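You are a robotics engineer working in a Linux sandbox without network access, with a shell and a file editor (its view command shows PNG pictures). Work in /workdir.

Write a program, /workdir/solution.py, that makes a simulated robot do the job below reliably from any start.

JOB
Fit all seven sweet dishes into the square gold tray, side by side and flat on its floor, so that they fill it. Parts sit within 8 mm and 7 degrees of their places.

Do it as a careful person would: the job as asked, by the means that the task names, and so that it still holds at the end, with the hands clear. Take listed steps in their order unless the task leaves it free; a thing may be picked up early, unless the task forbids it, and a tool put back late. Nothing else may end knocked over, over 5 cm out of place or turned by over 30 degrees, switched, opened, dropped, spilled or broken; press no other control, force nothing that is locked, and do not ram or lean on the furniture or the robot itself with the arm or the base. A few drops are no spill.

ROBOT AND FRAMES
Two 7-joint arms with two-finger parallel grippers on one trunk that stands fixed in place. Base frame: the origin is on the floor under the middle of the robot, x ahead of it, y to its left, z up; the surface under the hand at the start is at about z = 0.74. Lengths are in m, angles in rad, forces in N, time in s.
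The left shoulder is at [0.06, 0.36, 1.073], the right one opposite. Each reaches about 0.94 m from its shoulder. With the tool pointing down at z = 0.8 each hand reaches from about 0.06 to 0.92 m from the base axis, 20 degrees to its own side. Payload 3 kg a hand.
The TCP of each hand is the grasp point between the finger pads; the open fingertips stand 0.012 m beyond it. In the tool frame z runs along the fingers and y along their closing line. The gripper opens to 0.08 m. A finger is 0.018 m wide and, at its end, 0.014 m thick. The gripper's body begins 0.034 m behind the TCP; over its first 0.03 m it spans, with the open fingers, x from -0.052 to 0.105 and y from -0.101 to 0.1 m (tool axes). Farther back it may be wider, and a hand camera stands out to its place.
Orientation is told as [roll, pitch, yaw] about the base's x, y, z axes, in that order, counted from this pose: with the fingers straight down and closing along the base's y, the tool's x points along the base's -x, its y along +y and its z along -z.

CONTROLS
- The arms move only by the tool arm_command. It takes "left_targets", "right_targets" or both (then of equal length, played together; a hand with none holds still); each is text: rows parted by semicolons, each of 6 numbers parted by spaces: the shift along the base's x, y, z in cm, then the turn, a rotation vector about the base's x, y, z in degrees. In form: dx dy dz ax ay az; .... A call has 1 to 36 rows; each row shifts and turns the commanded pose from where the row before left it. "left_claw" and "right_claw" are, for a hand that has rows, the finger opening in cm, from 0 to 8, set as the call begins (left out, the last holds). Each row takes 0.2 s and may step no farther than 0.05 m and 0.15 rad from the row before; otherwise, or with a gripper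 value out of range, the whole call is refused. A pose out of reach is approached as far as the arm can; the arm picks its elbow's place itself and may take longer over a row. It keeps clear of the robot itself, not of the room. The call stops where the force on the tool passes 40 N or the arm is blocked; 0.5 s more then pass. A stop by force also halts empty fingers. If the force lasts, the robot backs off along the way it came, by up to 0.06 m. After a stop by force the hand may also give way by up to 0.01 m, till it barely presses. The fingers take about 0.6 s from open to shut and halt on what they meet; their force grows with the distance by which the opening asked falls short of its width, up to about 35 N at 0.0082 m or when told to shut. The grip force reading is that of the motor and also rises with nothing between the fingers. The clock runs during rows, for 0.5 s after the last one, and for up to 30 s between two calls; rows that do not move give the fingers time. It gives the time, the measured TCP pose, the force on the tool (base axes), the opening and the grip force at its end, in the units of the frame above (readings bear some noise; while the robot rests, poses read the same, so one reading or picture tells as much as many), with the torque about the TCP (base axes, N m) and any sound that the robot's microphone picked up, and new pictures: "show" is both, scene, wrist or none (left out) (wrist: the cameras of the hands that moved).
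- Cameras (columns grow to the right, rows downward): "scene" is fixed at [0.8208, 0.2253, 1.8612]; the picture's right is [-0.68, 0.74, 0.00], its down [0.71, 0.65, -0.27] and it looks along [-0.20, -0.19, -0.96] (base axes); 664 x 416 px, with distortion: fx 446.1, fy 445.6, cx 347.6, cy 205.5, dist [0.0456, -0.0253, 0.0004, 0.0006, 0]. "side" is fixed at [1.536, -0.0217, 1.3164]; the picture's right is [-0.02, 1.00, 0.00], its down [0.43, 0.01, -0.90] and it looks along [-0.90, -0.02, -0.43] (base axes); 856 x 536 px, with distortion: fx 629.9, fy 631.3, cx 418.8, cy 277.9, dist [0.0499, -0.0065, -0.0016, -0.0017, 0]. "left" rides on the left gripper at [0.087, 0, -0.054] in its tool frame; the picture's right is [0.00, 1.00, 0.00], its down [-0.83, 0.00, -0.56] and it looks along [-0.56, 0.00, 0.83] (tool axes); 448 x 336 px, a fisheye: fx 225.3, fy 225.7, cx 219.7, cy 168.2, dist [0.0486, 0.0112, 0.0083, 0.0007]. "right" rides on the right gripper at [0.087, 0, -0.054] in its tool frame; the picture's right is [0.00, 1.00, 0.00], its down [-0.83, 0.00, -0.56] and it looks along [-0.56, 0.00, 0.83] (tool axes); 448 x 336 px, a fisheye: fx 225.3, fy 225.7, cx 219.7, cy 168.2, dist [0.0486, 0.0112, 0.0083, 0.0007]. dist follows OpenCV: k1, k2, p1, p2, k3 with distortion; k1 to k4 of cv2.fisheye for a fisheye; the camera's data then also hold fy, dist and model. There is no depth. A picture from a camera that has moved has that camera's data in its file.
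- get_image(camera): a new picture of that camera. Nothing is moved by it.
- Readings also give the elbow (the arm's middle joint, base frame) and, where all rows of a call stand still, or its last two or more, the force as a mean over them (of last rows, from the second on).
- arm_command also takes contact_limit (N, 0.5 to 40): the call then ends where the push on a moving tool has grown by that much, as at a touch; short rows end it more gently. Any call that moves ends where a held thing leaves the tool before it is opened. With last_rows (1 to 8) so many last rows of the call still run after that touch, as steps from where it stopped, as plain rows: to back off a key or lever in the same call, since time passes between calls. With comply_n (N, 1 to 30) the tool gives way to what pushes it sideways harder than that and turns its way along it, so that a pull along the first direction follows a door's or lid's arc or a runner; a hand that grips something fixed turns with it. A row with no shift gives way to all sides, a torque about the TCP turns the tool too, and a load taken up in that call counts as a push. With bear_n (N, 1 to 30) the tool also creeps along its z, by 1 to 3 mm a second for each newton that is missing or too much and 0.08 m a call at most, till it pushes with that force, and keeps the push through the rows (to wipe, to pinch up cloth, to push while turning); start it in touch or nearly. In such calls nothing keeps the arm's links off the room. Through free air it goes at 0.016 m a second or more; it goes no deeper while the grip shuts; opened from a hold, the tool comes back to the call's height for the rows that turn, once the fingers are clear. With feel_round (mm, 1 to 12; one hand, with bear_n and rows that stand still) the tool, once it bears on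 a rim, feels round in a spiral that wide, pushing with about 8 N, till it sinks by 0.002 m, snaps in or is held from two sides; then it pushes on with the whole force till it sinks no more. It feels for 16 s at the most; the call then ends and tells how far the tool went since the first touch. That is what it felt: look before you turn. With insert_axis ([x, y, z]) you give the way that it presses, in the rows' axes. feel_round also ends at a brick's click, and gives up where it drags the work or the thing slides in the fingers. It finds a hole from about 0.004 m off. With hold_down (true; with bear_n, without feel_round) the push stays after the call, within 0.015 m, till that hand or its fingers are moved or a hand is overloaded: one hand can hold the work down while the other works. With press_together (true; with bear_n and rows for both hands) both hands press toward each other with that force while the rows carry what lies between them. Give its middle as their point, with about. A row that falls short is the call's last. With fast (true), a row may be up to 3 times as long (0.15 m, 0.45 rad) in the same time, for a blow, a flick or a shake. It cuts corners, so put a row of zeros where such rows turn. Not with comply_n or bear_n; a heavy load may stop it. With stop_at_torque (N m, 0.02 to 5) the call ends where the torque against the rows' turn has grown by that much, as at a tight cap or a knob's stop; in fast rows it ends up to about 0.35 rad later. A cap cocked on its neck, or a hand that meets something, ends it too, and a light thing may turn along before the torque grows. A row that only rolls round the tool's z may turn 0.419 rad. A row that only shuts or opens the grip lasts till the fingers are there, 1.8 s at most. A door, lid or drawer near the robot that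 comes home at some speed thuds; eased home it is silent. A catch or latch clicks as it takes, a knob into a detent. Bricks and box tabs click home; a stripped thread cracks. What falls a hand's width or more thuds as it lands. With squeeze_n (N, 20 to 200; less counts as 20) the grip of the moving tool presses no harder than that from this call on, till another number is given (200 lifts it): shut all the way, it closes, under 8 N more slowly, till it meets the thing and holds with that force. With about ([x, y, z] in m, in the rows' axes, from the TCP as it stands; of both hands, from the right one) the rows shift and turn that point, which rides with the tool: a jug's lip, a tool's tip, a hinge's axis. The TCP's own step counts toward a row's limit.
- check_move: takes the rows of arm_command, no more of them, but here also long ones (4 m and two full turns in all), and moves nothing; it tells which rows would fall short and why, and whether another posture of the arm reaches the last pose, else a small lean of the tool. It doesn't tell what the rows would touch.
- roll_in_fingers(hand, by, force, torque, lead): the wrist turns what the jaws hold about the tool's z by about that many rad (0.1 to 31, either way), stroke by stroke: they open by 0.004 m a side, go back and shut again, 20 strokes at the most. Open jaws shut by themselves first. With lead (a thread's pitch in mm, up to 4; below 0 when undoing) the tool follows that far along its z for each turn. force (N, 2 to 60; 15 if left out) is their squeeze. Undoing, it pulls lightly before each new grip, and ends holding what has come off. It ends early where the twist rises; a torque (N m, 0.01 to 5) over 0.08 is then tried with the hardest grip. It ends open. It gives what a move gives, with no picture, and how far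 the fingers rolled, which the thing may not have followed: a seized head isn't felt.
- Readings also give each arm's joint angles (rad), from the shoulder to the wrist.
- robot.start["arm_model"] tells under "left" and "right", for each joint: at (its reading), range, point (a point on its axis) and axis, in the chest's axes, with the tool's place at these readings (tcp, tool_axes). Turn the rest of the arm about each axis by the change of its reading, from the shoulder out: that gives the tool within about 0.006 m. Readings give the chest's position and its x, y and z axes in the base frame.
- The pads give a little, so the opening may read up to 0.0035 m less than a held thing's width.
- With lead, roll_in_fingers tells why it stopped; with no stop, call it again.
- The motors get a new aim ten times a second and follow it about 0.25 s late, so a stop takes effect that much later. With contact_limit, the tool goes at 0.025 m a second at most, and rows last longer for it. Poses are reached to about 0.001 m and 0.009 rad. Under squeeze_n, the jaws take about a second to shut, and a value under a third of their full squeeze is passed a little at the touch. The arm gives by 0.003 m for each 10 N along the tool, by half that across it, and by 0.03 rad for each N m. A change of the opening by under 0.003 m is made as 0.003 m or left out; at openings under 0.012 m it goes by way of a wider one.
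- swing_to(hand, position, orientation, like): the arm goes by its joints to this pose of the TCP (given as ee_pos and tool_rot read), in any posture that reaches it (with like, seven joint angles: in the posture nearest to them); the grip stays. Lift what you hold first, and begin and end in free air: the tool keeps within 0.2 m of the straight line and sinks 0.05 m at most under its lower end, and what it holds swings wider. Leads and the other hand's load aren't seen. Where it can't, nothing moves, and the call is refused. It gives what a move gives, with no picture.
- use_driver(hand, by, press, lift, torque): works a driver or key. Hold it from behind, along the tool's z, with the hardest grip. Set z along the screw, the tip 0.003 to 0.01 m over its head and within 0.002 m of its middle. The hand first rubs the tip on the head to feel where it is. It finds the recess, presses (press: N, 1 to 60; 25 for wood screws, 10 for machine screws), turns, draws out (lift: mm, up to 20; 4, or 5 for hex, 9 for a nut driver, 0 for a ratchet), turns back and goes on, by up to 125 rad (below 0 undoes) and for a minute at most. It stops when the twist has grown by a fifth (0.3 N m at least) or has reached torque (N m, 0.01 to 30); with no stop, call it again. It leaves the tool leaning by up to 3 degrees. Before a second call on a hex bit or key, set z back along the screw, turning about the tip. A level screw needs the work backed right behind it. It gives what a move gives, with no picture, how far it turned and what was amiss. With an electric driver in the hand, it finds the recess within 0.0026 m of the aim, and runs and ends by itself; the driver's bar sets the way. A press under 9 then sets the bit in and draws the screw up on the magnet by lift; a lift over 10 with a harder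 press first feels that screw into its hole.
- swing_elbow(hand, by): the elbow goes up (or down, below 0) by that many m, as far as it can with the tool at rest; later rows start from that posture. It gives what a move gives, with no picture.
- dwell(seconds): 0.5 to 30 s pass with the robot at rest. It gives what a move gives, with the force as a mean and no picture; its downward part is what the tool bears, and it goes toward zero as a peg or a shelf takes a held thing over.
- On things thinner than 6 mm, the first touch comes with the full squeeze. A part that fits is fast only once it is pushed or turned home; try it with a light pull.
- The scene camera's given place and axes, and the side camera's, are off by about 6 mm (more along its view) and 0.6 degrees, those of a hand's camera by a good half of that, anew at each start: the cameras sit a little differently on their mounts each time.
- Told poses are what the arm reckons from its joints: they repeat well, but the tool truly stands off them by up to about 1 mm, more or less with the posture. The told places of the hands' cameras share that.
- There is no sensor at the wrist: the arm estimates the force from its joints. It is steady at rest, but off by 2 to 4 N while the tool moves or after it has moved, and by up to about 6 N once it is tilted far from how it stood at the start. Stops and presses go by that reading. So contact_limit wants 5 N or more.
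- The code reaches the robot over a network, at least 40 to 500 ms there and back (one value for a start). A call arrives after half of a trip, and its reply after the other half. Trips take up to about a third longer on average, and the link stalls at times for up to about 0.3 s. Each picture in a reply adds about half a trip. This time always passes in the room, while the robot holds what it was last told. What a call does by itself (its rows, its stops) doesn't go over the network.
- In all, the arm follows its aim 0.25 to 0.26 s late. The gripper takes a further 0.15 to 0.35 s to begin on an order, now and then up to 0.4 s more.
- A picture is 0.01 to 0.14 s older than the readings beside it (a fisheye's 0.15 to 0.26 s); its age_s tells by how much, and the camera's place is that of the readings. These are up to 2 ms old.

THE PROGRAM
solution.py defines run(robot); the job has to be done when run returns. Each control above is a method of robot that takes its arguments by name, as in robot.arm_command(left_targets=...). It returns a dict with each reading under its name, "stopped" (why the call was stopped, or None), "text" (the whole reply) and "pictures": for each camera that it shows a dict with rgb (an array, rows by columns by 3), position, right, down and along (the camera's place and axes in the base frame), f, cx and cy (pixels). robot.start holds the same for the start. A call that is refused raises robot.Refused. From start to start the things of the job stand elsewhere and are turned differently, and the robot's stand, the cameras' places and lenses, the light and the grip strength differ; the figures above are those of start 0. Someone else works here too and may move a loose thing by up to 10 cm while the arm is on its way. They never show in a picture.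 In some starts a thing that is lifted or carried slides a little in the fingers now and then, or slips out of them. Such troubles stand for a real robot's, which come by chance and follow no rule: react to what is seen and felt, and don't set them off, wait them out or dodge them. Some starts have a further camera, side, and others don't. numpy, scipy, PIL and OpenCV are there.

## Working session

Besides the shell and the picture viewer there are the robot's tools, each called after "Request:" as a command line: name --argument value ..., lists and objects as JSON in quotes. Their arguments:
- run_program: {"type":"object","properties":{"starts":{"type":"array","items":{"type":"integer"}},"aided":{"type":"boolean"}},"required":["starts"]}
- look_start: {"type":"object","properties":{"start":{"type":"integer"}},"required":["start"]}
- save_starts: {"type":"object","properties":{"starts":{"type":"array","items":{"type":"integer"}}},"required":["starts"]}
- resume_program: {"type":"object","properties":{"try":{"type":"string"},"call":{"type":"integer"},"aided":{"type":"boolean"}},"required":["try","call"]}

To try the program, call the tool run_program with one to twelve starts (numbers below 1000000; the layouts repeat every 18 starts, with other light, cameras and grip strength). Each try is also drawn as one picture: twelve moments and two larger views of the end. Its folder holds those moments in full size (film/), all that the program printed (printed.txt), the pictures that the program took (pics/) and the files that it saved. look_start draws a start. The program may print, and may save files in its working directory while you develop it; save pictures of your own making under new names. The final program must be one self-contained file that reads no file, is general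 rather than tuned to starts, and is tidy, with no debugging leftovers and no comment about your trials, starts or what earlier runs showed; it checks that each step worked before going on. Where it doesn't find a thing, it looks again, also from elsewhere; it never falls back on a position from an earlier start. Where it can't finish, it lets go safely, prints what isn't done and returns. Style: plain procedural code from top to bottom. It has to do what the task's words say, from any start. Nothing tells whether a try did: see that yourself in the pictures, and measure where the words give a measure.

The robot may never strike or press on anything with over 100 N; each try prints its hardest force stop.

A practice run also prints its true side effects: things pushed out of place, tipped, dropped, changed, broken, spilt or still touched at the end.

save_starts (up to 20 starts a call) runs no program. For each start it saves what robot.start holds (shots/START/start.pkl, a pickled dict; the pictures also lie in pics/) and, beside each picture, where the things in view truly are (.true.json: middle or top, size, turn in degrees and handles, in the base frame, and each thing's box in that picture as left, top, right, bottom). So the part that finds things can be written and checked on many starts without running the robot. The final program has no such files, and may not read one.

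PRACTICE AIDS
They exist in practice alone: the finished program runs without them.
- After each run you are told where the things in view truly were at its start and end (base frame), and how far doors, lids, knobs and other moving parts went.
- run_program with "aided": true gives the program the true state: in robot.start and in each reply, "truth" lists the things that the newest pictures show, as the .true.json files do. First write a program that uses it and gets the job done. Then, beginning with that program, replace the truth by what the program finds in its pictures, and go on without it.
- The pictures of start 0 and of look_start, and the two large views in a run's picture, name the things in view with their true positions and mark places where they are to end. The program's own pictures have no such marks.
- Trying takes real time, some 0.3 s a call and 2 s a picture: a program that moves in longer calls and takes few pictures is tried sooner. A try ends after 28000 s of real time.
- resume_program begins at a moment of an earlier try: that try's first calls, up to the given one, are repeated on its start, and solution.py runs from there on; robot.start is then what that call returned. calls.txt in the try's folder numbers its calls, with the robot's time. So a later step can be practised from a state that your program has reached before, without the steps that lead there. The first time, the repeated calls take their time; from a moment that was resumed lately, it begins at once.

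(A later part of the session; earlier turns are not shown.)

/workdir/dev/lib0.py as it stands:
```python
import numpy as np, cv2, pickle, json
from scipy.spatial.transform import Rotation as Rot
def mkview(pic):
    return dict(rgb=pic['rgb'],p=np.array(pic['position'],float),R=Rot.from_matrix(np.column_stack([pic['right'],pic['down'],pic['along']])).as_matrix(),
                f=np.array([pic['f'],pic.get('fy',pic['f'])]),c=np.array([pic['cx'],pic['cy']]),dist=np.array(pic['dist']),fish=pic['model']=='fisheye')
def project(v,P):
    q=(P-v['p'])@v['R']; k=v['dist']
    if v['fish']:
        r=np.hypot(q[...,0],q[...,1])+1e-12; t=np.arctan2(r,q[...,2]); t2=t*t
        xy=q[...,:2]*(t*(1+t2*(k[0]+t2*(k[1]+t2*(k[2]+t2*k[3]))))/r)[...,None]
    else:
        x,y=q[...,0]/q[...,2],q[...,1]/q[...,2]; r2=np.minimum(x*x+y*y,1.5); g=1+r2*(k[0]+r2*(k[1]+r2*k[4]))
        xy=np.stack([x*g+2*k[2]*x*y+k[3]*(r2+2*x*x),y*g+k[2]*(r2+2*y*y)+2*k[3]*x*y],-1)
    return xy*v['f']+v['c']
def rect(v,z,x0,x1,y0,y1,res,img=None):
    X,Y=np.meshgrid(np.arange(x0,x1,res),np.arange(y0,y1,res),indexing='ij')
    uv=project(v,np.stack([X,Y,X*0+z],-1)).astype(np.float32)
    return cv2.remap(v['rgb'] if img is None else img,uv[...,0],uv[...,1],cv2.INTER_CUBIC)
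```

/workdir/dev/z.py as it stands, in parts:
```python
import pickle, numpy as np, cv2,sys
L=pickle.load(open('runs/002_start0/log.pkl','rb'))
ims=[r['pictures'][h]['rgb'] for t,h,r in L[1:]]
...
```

View /workdir/view/z.png

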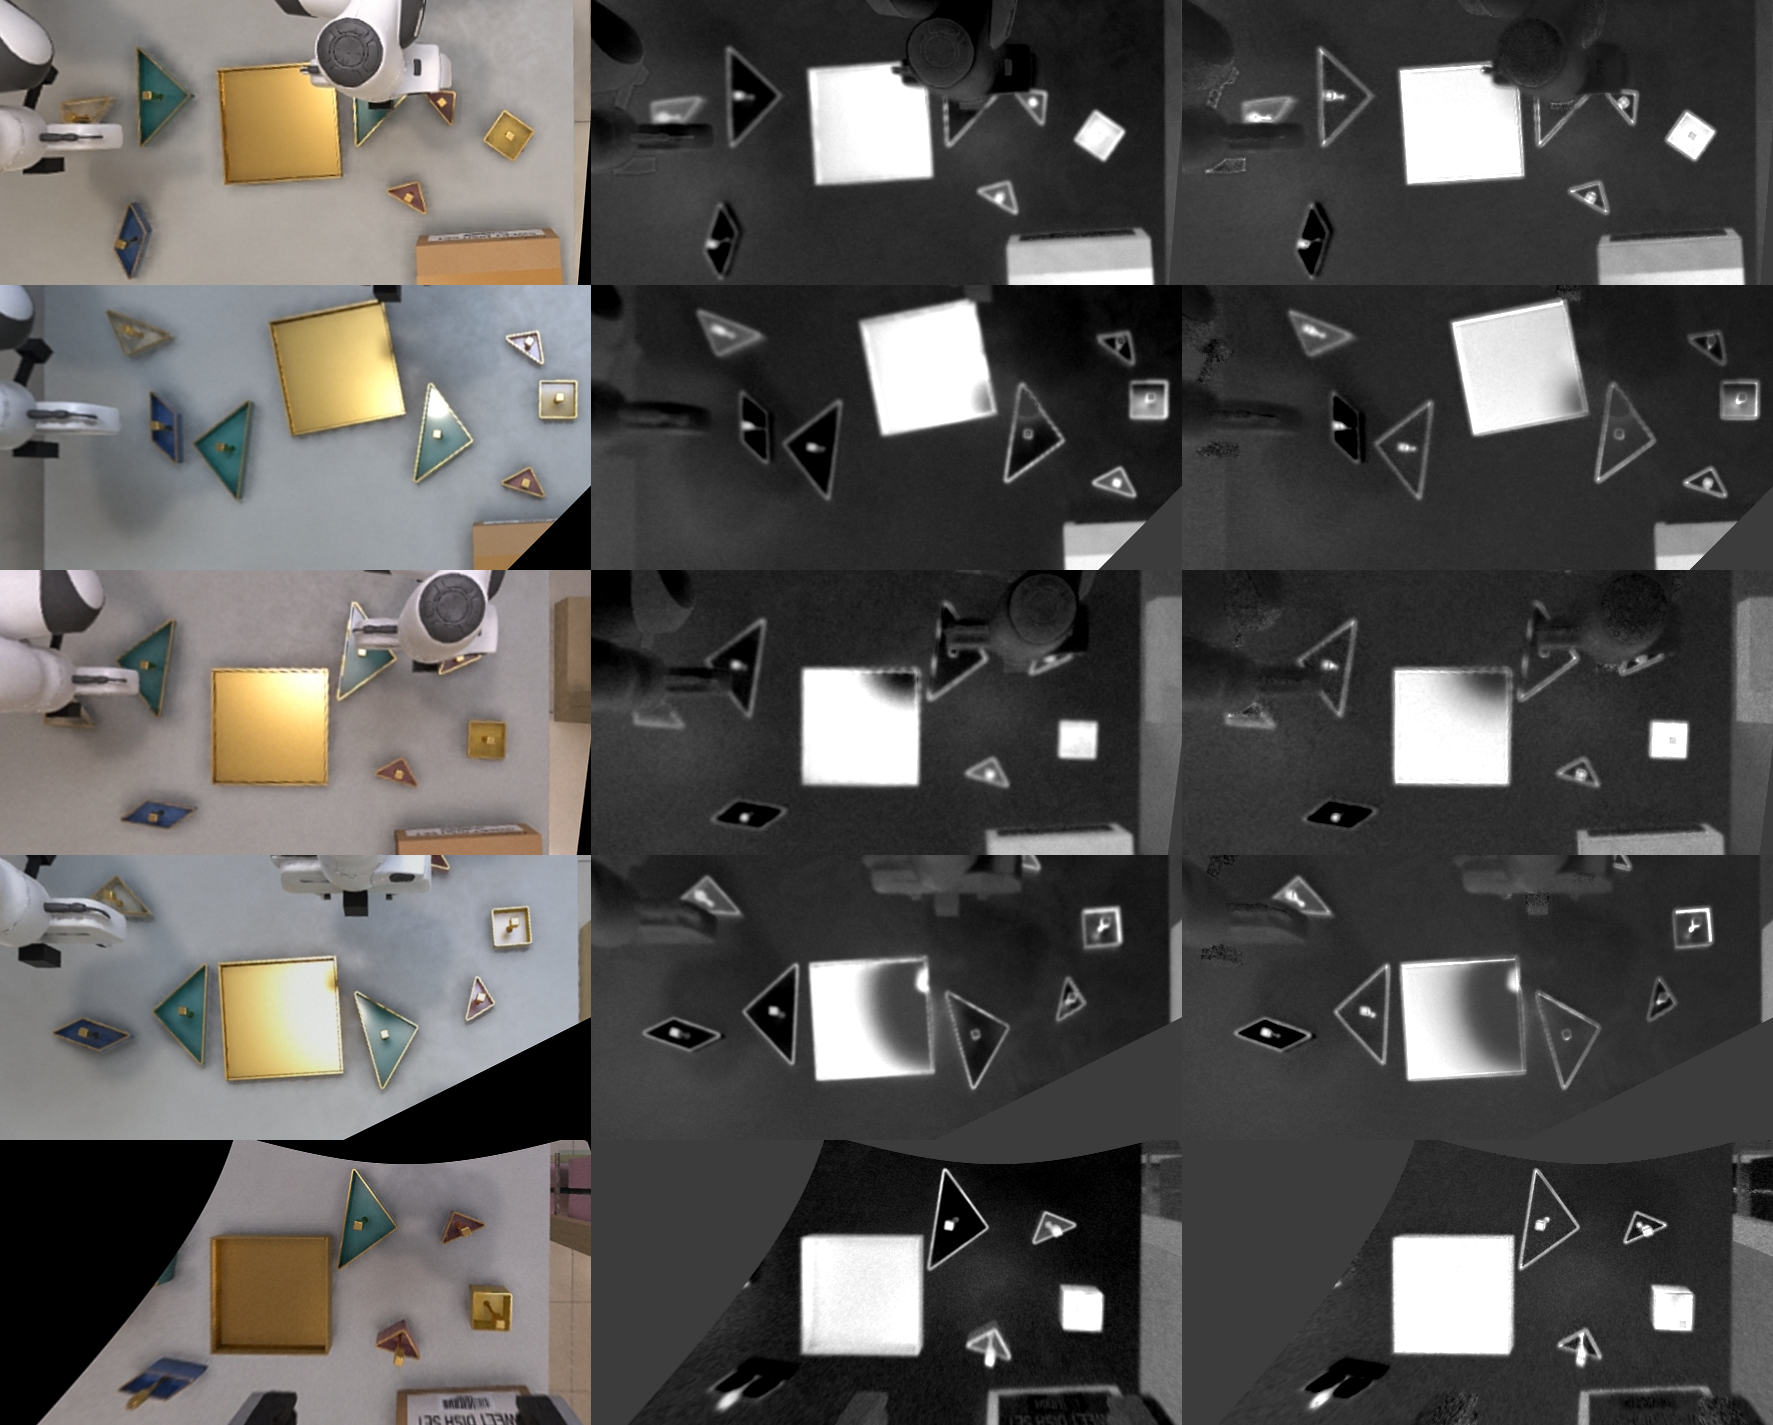

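```bash
cd /workdir; cat > dev/det0.py <<'E'
import sys; sys.path.insert(0,'dev')
from lib0 import *
import time
S=0.22;Q=S/4
RAW={'large':[(-2,0),(2,0),(0,2)],'medium':[(-2**.5,0),(2**.5,0),(0,2**.5)],'small':[(-1,0),(1,0),(0,1)],
 'square':[(0,0),(2**.5,0),(2**.5,2**.5),(0,2**.5)],'slant':[(0,0),(2,0),(3,1),(1,1)],'slant2':[(1,0),(3,0),(2,1),(0,1)]}
def normals(P):
    d=np.roll(P,-1,0)-P; d/=np.linalg.norm(d,axis=1)[:,None]; return np.stack([d[:,1],-d[:,0]],1)
def inset(P,d):
    n=normals(P); m=np.roll(n,1,0); return P-d*(n+m)/(1+(n*m).sum(1))[:,None]
SH={k:inset((np.array(v,float)-np.mean(v,0))*Q,0.001) for k,v in RAW.items()}
SH['tray']=np.array([(-1,-1),(1,-1),(1,1),(-1,1)])*0.117
def rot2(a): return np.array([[np.cos(a),-np.sin(a)],[np.sin(a),np.cos(a)]])
def gold(rgb):
    im=rgb.astype(np.float32); n=im/np.median(im.reshape(-1,3),0)
    return ((n[...,0]+n[...,1])/2-n[...,2])/np.sqrt(n.mean(2)+0.1)
def detect(v,kinds,box,z=0.763,res=0.002):
    Y=gold(v['rgb']); best={k:[] for k in kinds}
    x0,x1,y0,y1=box; c=np.array([x0+x1,y0+y1])/2; half=np.hypot(x1-x0,y1-y0)/2+0.02
    g=np.arange(-half,half,res,dtype=np.float32)
    I,J=np.meshgrid(np.arange(x0,x1,res,dtype=np.float32),np.arange(y0,y1,res,dtype=np.float32),indexing='ij')
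    uv=project(v,np.stack([I,J,I*0+z],-1)).astype(np.float32)
    T=cv2.remap(Y,uv[...,0],uv[...,1],cv2.INTER_LINEAR,borderMode=cv2.BORDER_CONSTANT,borderValue=np.nan)
    H,W=T.shape; N=len(g); pad=90
    maps={k:(np.full((H,W),-9,np.float32),np.zeros((H,W),np.float32)) for k in kinds}
    for a0 in np.radians(np.arange(0,45,3.)):
        C={}
        for k in range(8):
            a=a0+k*np.pi/4; n=np.array([np.cos(a),np.sin(a)]); t=np.array([-n[1],n[0]])
            # rotated: row = along t, col = along n
            M=np.array([[n[1],t[1],W/2-(n[1]+t[1])*N/2],[n[0],t[0],H/2-(n[0]+t[0])*N/2]])
            A=cv2.warpAffine(T,M,(N,N),flags=cv2.INTER_LINEAR|cv2.WARP_INVERSE_MAP,borderValue=np.nan)
            A=cv2.blur(np.nan_to_num(A),(1,3))+A*0
            D=np.nan_to_num(np.clip((A-np.roll(A,-3,1))/0.1,-0.5,1),nan=0.2)
            D2=np.nan_to_num(np.clip((A-np.roll(A,3,1))/0.06,-0.5,1),nan=0.2)
            M2=M.copy(); M2[:,2]+=pad
            C[k]=[cv2.warpAffine(np.cumsum(d,0),M2,(W+2*pad,H+2*pad),borderMode=cv2.BORDER_REPLICATE) for d in (D,0.6*D+0.4*D2)]
        for kind in kinds:
            P=inset(SH[kind],0.0018); P2=np.roll(P,-1,0); nn=normals(P)
            for k in range({'square':2,'tray':2,'slant':4,'slant2':4}.get(kind,8)):
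                a=a0+k*np.pi/4; R=rot2(a); es=[]
                for p,q,n in zip(P,P2,nn):
                    L=np.linalg.norm(q-p); t=(q-p)/L; kk=(k+int(round(np.arctan2(n[1],n[0])/(np.pi/4))))%8
                    m=C[kk][0 if kind in('square','tray') else 1]
                    e=[]
                    for pt in (p+t*0.007,q-t*0.007):
                        o=R@pt/res+pad
                        e.append(cv2.getRectSubPix(m,(W,H),(o[1]+(W-1)/2,o[0]+(H-1)/2)))
                    es.append((e[1]-e[0])*np.float32(res/(L-0.014)))
                sc=0.5*np.mean(es,0)+0.5*np.min(es,0)
                b,an=maps[kind]; an[sc>b]=a; np.maximum(b,sc,out=b)
    out=[]
    for kind,(b,an) in maps.items():
        b=b.copy()
        for _ in range(4):
            i,j=np.unravel_index(b.argmax(),b.shape); out.append((float(b[i,j]),kind,x0+i*res,y0+j*res,float(an[i,j])))
            b[max(i-10,0):i+11,max(j-10,0):j+11]=-9
    return sorted(out,reverse=True)
NAME={'gold sweet tray':'tray','large teal dish':'large','cream dish':'medium','slanted blue dish':'slant','small pink dish':'small','square yellow dish':'square'}
if __name__=='__main__':
  for i in map(int,sys.argv[1:]):
    s=pickle.load(open(f'shots/{i}/start.pkl','rb')); v=mkview(s['pictures']['scene'])
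    T=json.load(open(f'shots/{i}/pics/000_scene.true.json'))['things']
    t0=time.time(); out=detect(v,list(SH),(0.25,0.98,-0.62,0.68)); 
    txt=[]
    for sc,k,x,y,a in out[:11]:
        d=[(np.hypot(t['centre'][0]-x,t['centre'][1]-y),t) for t in T if NAME.get(t['name'])==k.strip('2')]
        d,t=min(d,key=lambda e:e[0])
        txt.append(f"{k} {sc:.2f}"+(f" ok({(np.degrees(a)-t['yaw']+45)%90-45:.0f})" if d<0.03 else ' XX'))
    print(i,'%.1fs'%(time.time()-t0),' | '.join(txt))
E
python3 dev/det0.py $(seq 0 17)
```

```text
0 2.3s square 1.00 ok(2) | large 0.83 ok(1) | small 0.82 ok(4) | tray 0.82 ok(0) | small 0.74 ok(3) | medium 0.73 ok(-1) | slant 0.68 ok(1) | large 0.65 ok(1) | small 0.64 XX | small 0.64 XX | tray 0.54 XX
1 2.2s square 1.00 ok(5) | tray 0.87 ok(-1) | large 0.69 ok(-2) | small 0.67 ok(6) | small 0.58 ok(5) | slant 0.53 ok(-0) | small 0.50 XX | small 0.47 XX | medium 0.47 XX | medium 0.44 XX | square 0.41 XX
2 2.2s square 1.00 ok(7) | slant 0.79 ok(-1) | tray 0.76 ok(-1) | large 0.71 ok(-0) | small 0.67 XX | large 0.66 ok(-1) | small 0.62 ok(2) | medium 0.61 XX | small 0.57 ok(7) | medium 0.55 ok(-0) | small 0.53 XX
3 2.2s square 1.00 ok(0) | tray 0.94 ok(1) | slant 0.84 ok(1) | large 0.82 XX | small 0.82 ok(-0) | small 0.81 ok(-0) | large 0.80 ok(0) | medium 0.79 ok(-1) | medium 0.60 XX | small 0.58 XX | small 0.52 XX
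4 2.2s square 1.01 ok(3) | large 0.88 XX | slant 0.82 ok(-1) | small 0.77 ok(1) | small 0.72 ok(2) | tray 0.70 ok(0) | medium 0.70 ok(2) | medium 0.64 XX | small 0.57 XX | large 0.55 ok(-1) | small 0.53 XX
5 2.3s square 1.00 ok(3) | tray 1.00 ok(1) | large 0.81 ok(0) | small 0.80 ok(-1) | small 0.78 ok(-1) | large 0.66 ok(1) | small 0.61 XX | medium 0.59 ok(0) | slant 0.52 ok(1) | medium 0.52 XX | square 0.51 XX
6 2.2s square 1.00 ok(5) | large 0.88 XX | tray 0.85 ok(1) | large 0.81 ok(0) | small 0.75 ok(2) | small 0.71 ok(-2) | slant 0.63 ok(1) | medium 0.56 XX | small 0.53 XX | medium 0.53 XX | small 0.49 XX
7 2.3s square 1.00 ok(-0) | large 0.95 ok(-0) | large 0.93 ok(-1) | medium 0.86 ok(-2) | tray 0.83 ok(-1) | slant 0.79 ok(-0) | small 0.74 ok(1) | small 0.70 ok(2) | small 0.65 XX | small 0.63 XX | medium 0.59 XX
8 2.3s square 1.00 ok(0) | large 0.91 ok(-1) | small 0.84 ok(2) | slant 0.80 ok(1) | small 0.76 ok(5) | large 0.70 ok(1) | tray 0.62 ok(1) | medium 0.60 XX | small 0.59 XX | small 0.56 XX | square 0.45 XX
9 2.3s square 1.00 ok(1) | large 0.78 ok(2) | tray 0.57 ok(2) | small 0.55 ok(-6) | small 0.54 ok(7) | small 0.50 XX | medium 0.50 XX | small 0.46 XX | slant 0.44 ok(2) | square 0.43 ok(43) | square 0.42 XX
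10 2.4s square 1.00 ok(5) | small 0.87 ok(-0) | large 0.84 ok(1) | tray 0.72 ok(-1) | slant 0.66 ok(1) | small 0.56 XX | small 0.55 XX | medium 0.54 XX | small 0.41 XX | medium 0.40 XX | medium 0.39 ok(3)
11 2.4s square 1.00 ok(-1) | large 0.92 ok(1) | medium 0.83 ok(0) | small 0.82 ok(-2) | large 0.81 ok(0) | small 0.77 ok(2) | tray 0.73 ok(1) | slant 0.68 ok(-1) | small 0.67 XX | medium 0.61 XX | small 0.57 XX
12 2.3s large 0.86 ok(-1) | small 0.83 ok(0) | medium 0.77 ok(2) | tray 0.73 ok(0) | square 0.71 ok(2) | slant 0.70 ok(-1) | large 0.60 ok(-2) | small 0.59 XX | small 0.58 XX | medium 0.49 XX | small 0.48 XX
13 2.3s square 1.01 ok(-1) | tray 0.90 ok(0) | small 0.59 ok(-8) | large 0.53 ok(-1) | medium 0.48 XX | small 0.47 XX | small 0.46 XX | medium 0.41 XX | slant 0.39 ok(1) | large 0.37 ok(0) | small 0.37 XX
14 2.2s square 0.86 ok(-2) | large 0.85 XX | small 0.76 ok(1) | small 0.72 ok(-1) | medium 0.60 XX | tray 0.58 ok(2) | small 0.57 XX | slant 0.56 ok(0) | small 0.50 XX | square 0.39 XX | medium 0.39 XX
15 2.2s square 0.99 ok(-2) | large 0.87 ok(-1) | small 0.81 ok(1) | tray 0.77 ok(-1) | large 0.76 XX | slant 0.75 ok(-2) | small 0.57 XX | medium 0.55 XX | small 0.53 XX | small 0.48 XX | medium 0.48 XX
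16 2.1s square 1.00 ok(-1) | large 0.89 ok(-1) | tray 0.86 ok(0) | large 0.80 ok(0) | small 0.80 ok(2) | small 0.77 ok(-2) | slant 0.74 ok(1) | medium 0.61 ok(2) | small 0.61 XX | small 0.60 XX | medium 0.51 XX
17 2.1s square 1.00 ok(2) | large 0.91 ok(0) | large 0.88 ok(2) | medium 0.85 ok(1) | slant 0.84 ok(1) | tray 0.71 ok(1) | small 0.68 ok(4) | small 0.64 ok(-1) | small 0.64 XX | medium 0.59 XX | small 0.56 XX
```

```bash
cd /workdir; cat > dev/fit0.py <<'E'
import sys; sys.path.insert(0,'dev')
from det0 import *
def Rz(a): return Rot.from_euler('z',a).as_matrix()
def samp(img,uv):
    sh=uv.shape[:-1]; u=uv.reshape(sh[0],-1,2).astype(np.float32)
    o=cv2.remap(img,u[...,0],u[...,1],cv2.INTER_CUBIC,borderMode=cv2.BORDER_REPLICATE); return o.reshape(sh+img.shape[2:])
def prep(pic,cam):
    v=mkview(pic); v['cam']=cam; v['p0']=v['p'].copy(); v['R0']=v['R'].copy(); v['d']=np.zeros(6)
    im=v['rgb'].astype(np.float32); mx=im.max(2); mn=im.min(2); grey=((mx-mn)<0.2*mx)&(mx>60)
    w=np.median(im[grey],0); n=im/w; v['n']=n
    v['Y']=(n[...,0]+n[...,1])/2-n[...,2]; v['L']=n.mean(2)
    return v
def setcam(v,m):
    v['R']=v['R0']@Rot.from_rotvec(m[3:]+v['d'][3:]).as_matrix(); v['p']=v['p0']+v['R0']@(m[:3]+v['d'][:3])
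def side_pts(kind,step=0.004):
    P=SH[kind]; nn=normals(P); out=[];N=[]
    for i in range(len(P)):
        p,q=P[i],P[(i+1)%len(P)]; L=np.linalg.norm(q-p); t=(q-p)/L
        def mg(a,b): return 0.002+0.005*np.tan(np.arccos(np.clip(a@b,-1,1))/2)
        a,b=mg(nn[i-1],nn[i]),mg(nn[i],nn[(i+1)%len(P)])
        s=np.linspace(a,L-b,int((L-a-b)/step)+1); out.append(p+s[:,None]*t); N.append(np.tile(nn[i],(len(s),1)))
    out=np.vstack(out); N=np.vstack(N); return np.c_[out,out[:,0]*0],np.c_[N,N[:,0]*0]
def okpix(v,uv):
    x,y=uv[...,0],uv[...,1]
    return (x>8)&(x<440)&(y>8)&(y<300)&~((y>220)&((x<150)|(x>295)))
def knobhide(th,v,X):
    if th['kind']=='tray': return np.zeros(len(X),bool)
    c=(v['p']-th['p'])@th['R']; x=(X-th['p'])@th['R']; d=c-x
    lo=(np.array([-.0105,-.0105,0.03])-x)/d; hi=(np.array([.0105,.0105,0.057])-x)/d
    return np.minimum(lo,hi).max(1)<np.maximum(lo,hi).min(1)
# feature: name,(u,z),channel,polarity(outward derivative sign),condition
G={'rim_o':[0,0.023],'rim_i':[0.003,0.023],'tray_o':[0,0.022],'tray_i':[0.005,0.022]}
def measure(th,v,rng):
    P,N=side_pts(th['kind']); res=[]
    Nw=N@th['R'].T; Tw=np.cross(th['R'][:,2],Nw)
    for name in (['tray_o','tray_i'] if th['kind']=='tray' else ['rim_o','rim_i']):
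        u,z=G[name]; X=(P-u*N+[0,0,z])@th['R'].T+th['p']
        ray=v['p']-X; slope=(ray*Nw).sum(1)/ray[:,2]
        uv=project(v,X); ok=okpix(v,uv)&~knobhide(th,v,X)&(np.linalg.norm(ray,axis=1)<0.32)&(np.abs(slope)<1.2)
        ch,pol='Y',(-1 if name[-1]=='o' else 1)
        if th['kind'] in('tray','square'):
            ok&=slope<-0.05
            if name[-1]=='i': ch='L'; ok&=slope<-0.2
        if not ok.any(): continue
        X,uv,n3,t3,slope=X[ok],uv[ok],Nw[ok],Tw[ok],slope[ok]
        J=np.stack([(project(v,X+e*1e-5)-uv)/1e-5 for e in np.eye(3)],2)
        t=np.einsum('nij,nj->ni',J,t3); t/=np.linalg.norm(t,axis=1)[:,None]; n=np.stack([t[:,1],-t[:,0]],1)
        n*=np.sign(np.einsum('ni,nij,nj->n',n,J,n3))[:,None]
        s=np.arange(-rng-1,rng+1.01,0.5)
        pr=samp(v[ch],uv[:,None,None]+s[None,:,None,None]*n[:,None,None]+np.arange(-2,2.1)[None,None,:,None]*t[:,None,None]).mean(2)
        d=pol*(pr[:,2:]-pr[:,:-2]); s=s[1:-1]
        k=np.clip((d*np.exp(-0.5*(s/rng)**2)).argmax(1),1,len(s)-2); r=np.arange(len(k))
        for _ in range(2): k=np.clip(k+(d[r,k+1]>d[r,k])-(d[r,k-1]>d[r,k]).astype(int),1,len(s)-2)
        a,b,c=d[r,k-1],d[r,k],d[r,k+1]; good=(b>=a)&(b>=c)&(b>0.015)
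        off=s[k]+0.25*(a-c)/np.minimum(a-2*b+c,-1e-9)
        g=np.einsum('ni,nij->nj',n,J)
        res.append(dict(name=name,X=X[good],g=g[good],off=off[good],n3=n3[good],slope=slope[good],uv=uv[good],n=n[good],str=b[good]))
    return res
def solve(things,views,M,Z,rngs,freeG=(),verbose=True,vs=0.0004):
    cams=list(M)
    for rng in rngs:
        nT=len(things); iM=3*nT; iZ=iM+6*len(cams); iG=iZ+1; iV=iG+2*len(G); n=iV+6*len(views)
        A=np.zeros((n,n)); b=np.zeros(n); allm=[]
        for vi,v in enumerate(views):
            setcam(v,M[v['cam']])
            for ti,th in enumerate(things):
                th['R']=Rz(th['a']); th['p'][2]=Z[0]
                for m in measure(th,v,rng):
                    g=m['g']; 
                    if not len(g): continue
                    Jc=np.c_[-g@v['R'],-np.cross(m['X']-v['p'],g)@v['R']]
                    J=np.c_[g[:,:2],np.cross(m['X']-th['p'],g)[:,2],Jc,g[:,2],-(g*m['n3']).sum(1),g[:,2],Jc]
                    idx=np.r_[3*ti+np.arange(3),iM+6*cams.index(v['cam'])+np.arange(6),iZ,iG+2*list(G).index(m['name'])+np.arange(2),iV+6*vi+np.arange(6)]
                    w=0.3/(1+(m['off']/(0.25*rng))**2)
                    A[np.ix_(idx,idx)]+=J.T@(J*w[:,None]); b[idx]+=J.T@(w*m['off']); m['vi']=vi;m['ti']=ti; allm.append(m)
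        pr=np.r_[np.tile([1e2,1e2,1e1],nT),np.tile(1/np.array([.004]*3+[.007]*3)**2,len(cams)),1/0.0005**2,
                 [1/0.002**2 if (k,j) in freeG else 1e14 for k in G for j in range(2)],np.tile(1/np.array([vs]*3+[.001]*3)**2,len(views))]
        cur=np.r_[np.zeros(3*nT),np.concatenate([M[c] for c in cams]),Z[0]-0.74,np.zeros(2*len(G)),np.concatenate([v['d'] for v in views])]
        x=np.linalg.solve(A+np.diag(pr),b-pr*cur)
        for ti,th in enumerate(things): th['p'][:2]+=x[3*ti:3*ti+2]; th['a']+=x[3*ti+2]
        for ci,c in enumerate(cams): M[c]+=x[iM+6*ci:iM+6*ci+6]
        Z[0]+=x[iZ]
        for gi,k in enumerate(G): G[k]=list(np.array(G[k])+x[iG+2*gi:iG+2*gi+2])
        for vi,v in enumerate(views): v['d']+=x[iV+6*vi:iV+6*vi+6]
        o=np.concatenate([m['off'] for m in allm])
        if verbose: print(rng,len(o),'med %.2f'%np.median(abs(o)),'Z %.4f'%Z[0],{k:np.round(np.array(g)*1000,2).tolist() for k,g in G.items()})
    for v in views: setcam(v,M[v['cam']])
    for th in things: th['R']=Rz(th['a']); th['p'][2]=Z[0]
    return allm
if __name__=='__main__':
    L=pickle.load(open('runs/002_start0/log.pkl','rb'))
    views=[prep(r['pictures'][h],h) for t,h,r in L[1:]]; things=[]
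    for i in [0,4,8,12,20,24,28]:
        k=NAME[L[1+i][0]]; c=views[i]['p']+[0.087,0,0]
        o=detect(views[i],[k],(c[0]-0.15,c[0]+0.15,c[1]-0.15,c[1]+0.15))[0]; print(o)
        things.append(dict(kind=k,p=np.array([o[2],o[3],0.74]),a=o[4]))
    M={'left':np.zeros(6),'right':np.zeros(6)}; Z=[0.74]
    solve(things,views,M,Z,[14,14,10,10,8,6,4,4])
    ms=solve(things,views,M,Z,[4,3,3,2,2,2],freeG=[(k,j) for k in G for j in range(2) if (k,j)!=('tray_o',1)])
    for c in M: print(c,np.round(M[c][:3]*1000,2),np.round(np.degrees(M[c][3:]),2))
    for t in things: print(t['kind'],np.round(t['p'],4),np.degrees(t['a']))
    print(np.round(np.array([np.r_[v['R0']@v['d'][:3]*1000,np.degrees(v['R0']@v['d'][3:])] for v in views]),2))
    pickle.dump((things,views,M,Z,G,ms),open('dev/fit0.pkl','wb'))
E
python3 dev/fit0.py
```

```text
(0.6604224443435669, 'tray', np.float64(0.6544), np.float64(0.02360000000000001), 0.0)
(0.9388039112091064, 'large', np.float64(0.6654), np.float64(0.20540000000000003), 0.05235987901687622)
(0.9994832277297974, 'square', np.float64(0.6909), np.float64(0.4316), 0.471238911151886)
(0.8487946391105652, 'small', np.float64(0.48160000000000003), np.float64(0.2435), 3.246312379837036)
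(0.5613479614257812, 'large', np.float64(0.6445), np.float64(-0.20570000000000002), 3.0368728637695312)
(0.9716289043426514, 'medium', np.float64(0.5674), np.float64(-0.44419999999999993), 5.916666030883789)
(0.6840533018112183, 'slant', np.float64(0.764), np.float64(-0.44789999999999996), 1.5707963705062866)
14 7343 med 1.79 Z 0.7401 {'rim_o': [-0.0, 23.0], 'rim_i': [3.0, 23.0], 'tray_o': [0.0, 22.0], 'tray_i': [5.0, 22.0]}
14 7348 med 0.44 Z 0.7401 {'rim_o': [-0.0, 23.0], 'rim_i': [3.0, 23.0], 'tray_o': [0.0, 22.0], 'tray_i': [5.0, 22.0]}
10 7337 med 0.43 Z 0.7401 {'rim_o': [-0.0, 23.0], 'rim_i': [3.0, 23.0], 'tray_o': [0.0, 22.0], 'tray_i': [5.0, 22.0]}
10 7331 med 0.42 Z 0.7401 {'rim_o': [-0.0, 23.0], 'rim_i': [3.0, 23.0], 'tray_o': [0.0, 22.0], 'tray_i': [5.0, 22.0]}
8 7330 med 0.42 Z 0.7401 {'rim_o': [-0.0, 23.0], 'rim_i': [3.0, 23.0], 'tray_o': [0.0, 22.0], 'tray_i': [5.0, 22.0]}
6 7322 med 0.42 Z 0.7401 {'rim_o': [-0.0, 23.0], 'rim_i': [3.0, 23.0], 'tray_o': [0.0, 22.0], 'tray_i': [5.0, 22.0]}
4 7318 med 0.41 Z 0.7401 {'rim_o': [-0.0, 23.0], 'rim_i': [3.0, 23.0], 'tray_o': [0.0, 22.0], 'tray_i': [5.0, 22.0]}
4 7317 med 0.40 Z 0.7401 {'rim_o': [-0.0, 23.0], 'rim_i': [3.0, 23.0], 'tray_o': [0.0, 22.0], 'tray_i': [5.0, 22.0]}
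4 7317 med 0.40 Z 0.7401 {'rim_o': [-0.11, 24.47], 'rim_i': [3.59, 24.52], 'tray_o': [-0.18, 22.0], 'tray_i': [4.29, 22.24]}
3 7335 med 0.16 Z 0.7401 {'rim_o': [-0.11, 24.81], 'rim_i': [3.64, 24.84], 'tray_o': [-0.3, 22.0], 'tray_i': [4.14, 22.22]}
3 7332 med 0.16 Z 0.7401 {'rim_o': [-0.1, 24.93], 'rim_i': [3.66, 24.96], 'tray_o': [-0.34, 22.0], 'tray_i': [4.08, 22.21]}
2 7324 med 0.16 Z 0.7401 {'rim_o': [-0.1, 25.01], 'rim_i': [3.66, 25.01], 'tray_o': [-0.36, 22.0], 'tray_i': [4.01, 22.11]}
2 7309 med 0.15 Z 0.7401 {'rim_o': [-0.1, 25.05], 'rim_i': [3.66, 25.04], 'tray_o': [-0.37, 22.0], 'tray_i': [3.98, 22.08]}
2 7303 med 0.15 Z 0.7401 {'rim_o': [-0.1, 25.07], 'rim_i': [3.66, 25.05], 'tray_o': [-0.37, 22.0], 'tray_i': [3.97, 22.07]}
left [-0.41  2.18  1.21] [ 0.04 -0.02  0.27]
right [ 0.19 -2.79  6.74] [-0.46  0.   -0.36]
tray [0.6526 0.0241 0.7401] 0.08217440237333486
large [0.6681 0.2055 0.7401] 2.445143679114044
square [0.6917 0.4316 0.7401] 28.083700813180815
small [0.4824 0.2427 0.7401] 183.32228346923392
large [ 0.6423 -0.2061  0.7401] 173.4348437535156
medium [ 0.5675 -0.444   0.7401] 339.6059991785355
slant [ 0.7628 -0.4484  0.7401] 91.77890495930127
[[-0.07  0.05  0.07  0.    0.01  0.  ]
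 [-0.05 -0.12 -0.06 -0.01  0.01 -0.  ]
 [ 0.23 -0.07  0.14 -0.01 -0.03  0.01]
 [-0.02 -0.31 -0.08 -0.03  0.   -0.01]
 [ 0.15  0.18  0.01  0.   -0.01  0.01]
 [ 0.14 -0.15 -0.06 -0.01 -0.01 -0.  ]
 [ 0.17  0.09  0.15  0.   -0.02 -0.01]
 [ 0.09 -0.21 -0.07 -0.01  0.   -0.  ]
 [-0.1   0.14 -0.05  0.01  0.01  0.  ]
 [-0.1  -0.1  -0.11 -0.01  0.01  0.  ]
 [ 0.09  0.04  0.02  0.   -0.01  0.  ]
 [ 0.02 -0.01  0.02 -0.   -0.   -0.  ]
 [ 0.06 -0.07  0.03 -0.   -0.   -0.  ]
 [ 0.03  0.04 -0.01  0.    0.   -0.01]
 [-0.01 -0.1   0.05 -0.01 -0.   -0.  ]
 [-0.06 -0.04 -0.04 -0.    0.    0.  ]
 [-0.    0.14  0.15  0.01 -0.    0.  ]
 [-0.18  0.13 -0.15  0.01  0.02  0.01]
 [-0.21  0.09 -0.01 -0.    0.02  0.  ]
 [-0.1   0.11 -0.06  0.01  0.01  0.01]
 [-0.02  0.16 -0.    0.01  0.    0.  ]
 [ 0.04  0.03 -0.   -0.   -0.    0.  ]
 [-0.26  0.13 -0.09  0.01  0.02 -0.  ]
 [ 0.05 -0.    0.06  0.   -0.   -0.01]
 [ 0.34 -0.32  0.19 -0.02 -0.03 -0.02]
 [-0.06  0.15  0.08  0.01  0.    0.  ]
 [-0.04  0.09 -0.05  0.    0.   -0.  ]
 [-0.17 -0.09 -0.16 -0.    0.01 -0.  ]
 [-0.09 -0.04 -0.03 -0.    0.01  0.  ]
 [ 0.11  0.17 -0.14  0.01 -0.01 -0.01]
 [ 0.09 -0.11  0.26 -0.01 -0.    0.  ]
 [-0.05  0.01 -0.12 -0.    0.01  0.  ]]
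```

```bash
cd /workdir; cat > dev/epi.py <<'E'
import sys; sys.path.insert(0,'dev')
from fit0 import *
things,views,M,Z,G_,ms=pickle.load(open('dev/fit0.pkl','rb'))
pan=[]
for ti in [0,1,2,5]:
    th=things[ti]; P,N=side_pts(th['kind'],0.001); Nw=N@th['R'].T; h=0.022 if ti==0 else 0.025
    us=np.arange(-0.02,0.024,0.0001); acc=np.zeros((60,len(us),3)); cnt=np.zeros(60)
    for v in views:
        X=(P+[0,0,h])@th['R'].T+th['p']; ray=v['p']-X; sl=(ray*Nw).sum(1)/ray[:,2]
        ok=okpix(v,project(v,X))&~knobhide(th,v,X)&(np.linalg.norm(ray,axis=1)<0.24)&(abs(sl)<1.19)
        if not ok.any(): continue
        pr=samp(v['n'],project(v,X[ok][:,None]-us[None,:,None]*Nw[ok][:,None]))
        b=((sl[ok]+1.2)/0.04).astype(int); np.add.at(acc,b,pr); np.add.at(cnt,b,1)
    im=np.clip((acc/np.maximum(cnt,1)[:,None,None])**0.8*170,0,255).astype(np.uint8)
    im=cv2.resize(im,(880,480),interpolation=cv2.INTER_NEAREST)
    for u in range(-20,24,2): cv2.line(im,((u+20)*20,236),((u+20)*20,244 if u%10 else 254),(255,0,0),1)
    pan.append(im)
cv2.imwrite('view/z.png',np.vstack([np.hstack(pan[:2]),np.hstack(pan[2:])])[:,:,::-1])
pan=[]
for vi,ti in [(7,1),(6,1),(10,2),(15,3),(26,5),(27,5),(31,6),(30,6)]:
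    v=views[vi]; th=things[ti]; c=project(v,th['p']+[0,0,0.035]).astype(int); o=c-[35,50]
    im=cv2.resize(np.clip(v['n'][o[1]:o[1]+100,o[0]:o[0]+70].clip(0)**0.8*190,0,255).astype(np.uint8),None,fx=6,fy=6,interpolation=cv2.INTER_CUBIC)
    for z in (0.038,0.054):
        Q_=np.array([(-1,-1,0),(1,-1,0),(1,1,0),(-1,1,0)])*0.008+[0,0,z]
        for q in (project(v,Q_@th['R'].T+th['p'])-o+0.5)*6: cv2.circle(im,tuple(q.astype(int)),2,(255,0,0),-1)
    q=(project(v,th['p']+[0,0,0.004])-o+0.5)*6; cv2.circle(im,tuple(q.astype(int)),2,(0,0,255),-1)
    pan.append(im)
cv2.imwrite('view/z2.png',np.vstack([np.hstack(pan[:4]),np.hstack(pan[4:])])[:,:,::-1])
for ti,th in enumerate(things):
    for nm in G_:
        m=[x for x in ms if x['ti']==ti and x['name']==nm]
        if not m: continue
        mm=np.concatenate([x['off']/(x['g']*x['n3']).sum(1) for x in m])*1000; sl=np.concatenate([x['slope'] for x in m])
        print(th['kind'],nm,' '.join('%5.2f/%4.2f'%(np.median(mm[(sl>a)&(sl<a+.4)]),np.median(abs(mm[(sl>a)&(sl<a+.4)]))) if ((sl>a)&(sl<a+.4)).any() else '          ' for a in np.arange(-1.2,1.1,0.4)))
E
python3 dev/epi.py
```

```text
tray tray_o -0.06/0.22  0.01/0.14 -0.07/0.10                                 
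tray tray_i -0.01/0.17 -0.01/0.08  0.04/0.09                                 
large rim_o  0.18/0.19  0.07/0.11 -0.00/0.11 -0.06/0.09  0.58/0.58  1.01/1.01
large rim_i -0.37/0.37 -0.12/0.14  0.06/0.11  0.09/0.12 -0.23/0.23 -0.85/0.85
square rim_o -0.03/0.12 -0.09/0.11 -0.23/0.23                                 
square rim_i  1.24/1.24  0.78/0.78  0.74/0.77                                 
small rim_o            -0.12/0.13 -0.06/0.10 -0.02/0.08  0.06/0.09  0.06/0.16
small rim_i            -0.07/0.14  0.02/0.12 -0.03/0.09  0.04/0.08 -0.80/0.80
large rim_o  0.27/0.27  0.04/0.11 -0.07/0.12 -0.13/0.14  0.93/0.93 -0.20/0.20
large rim_i -0.20/0.20 -0.11/0.13  0.04/0.10  0.12/0.15 -0.34/0.34 -0.41/0.41
medium rim_o  0.30/0.30 -0.12/0.15 -0.06/0.09  0.05/0.10 -0.14/0.14  0.31/0.31
medium rim_i  0.17/0.33 -0.11/0.18 -0.04/0.08 -0.01/0.10 -0.02/0.08 -0.23/0.42
slant rim_o  0.12/0.14  0.03/0.12 -0.07/0.07 -0.07/0.09 -0.01/0.16  0.73/0.73
slant rim_i -0.26/0.30 -0.06/0.13  0.12/0.12  0.11/0.13  0.02/0.07 -1.15/1.15
```

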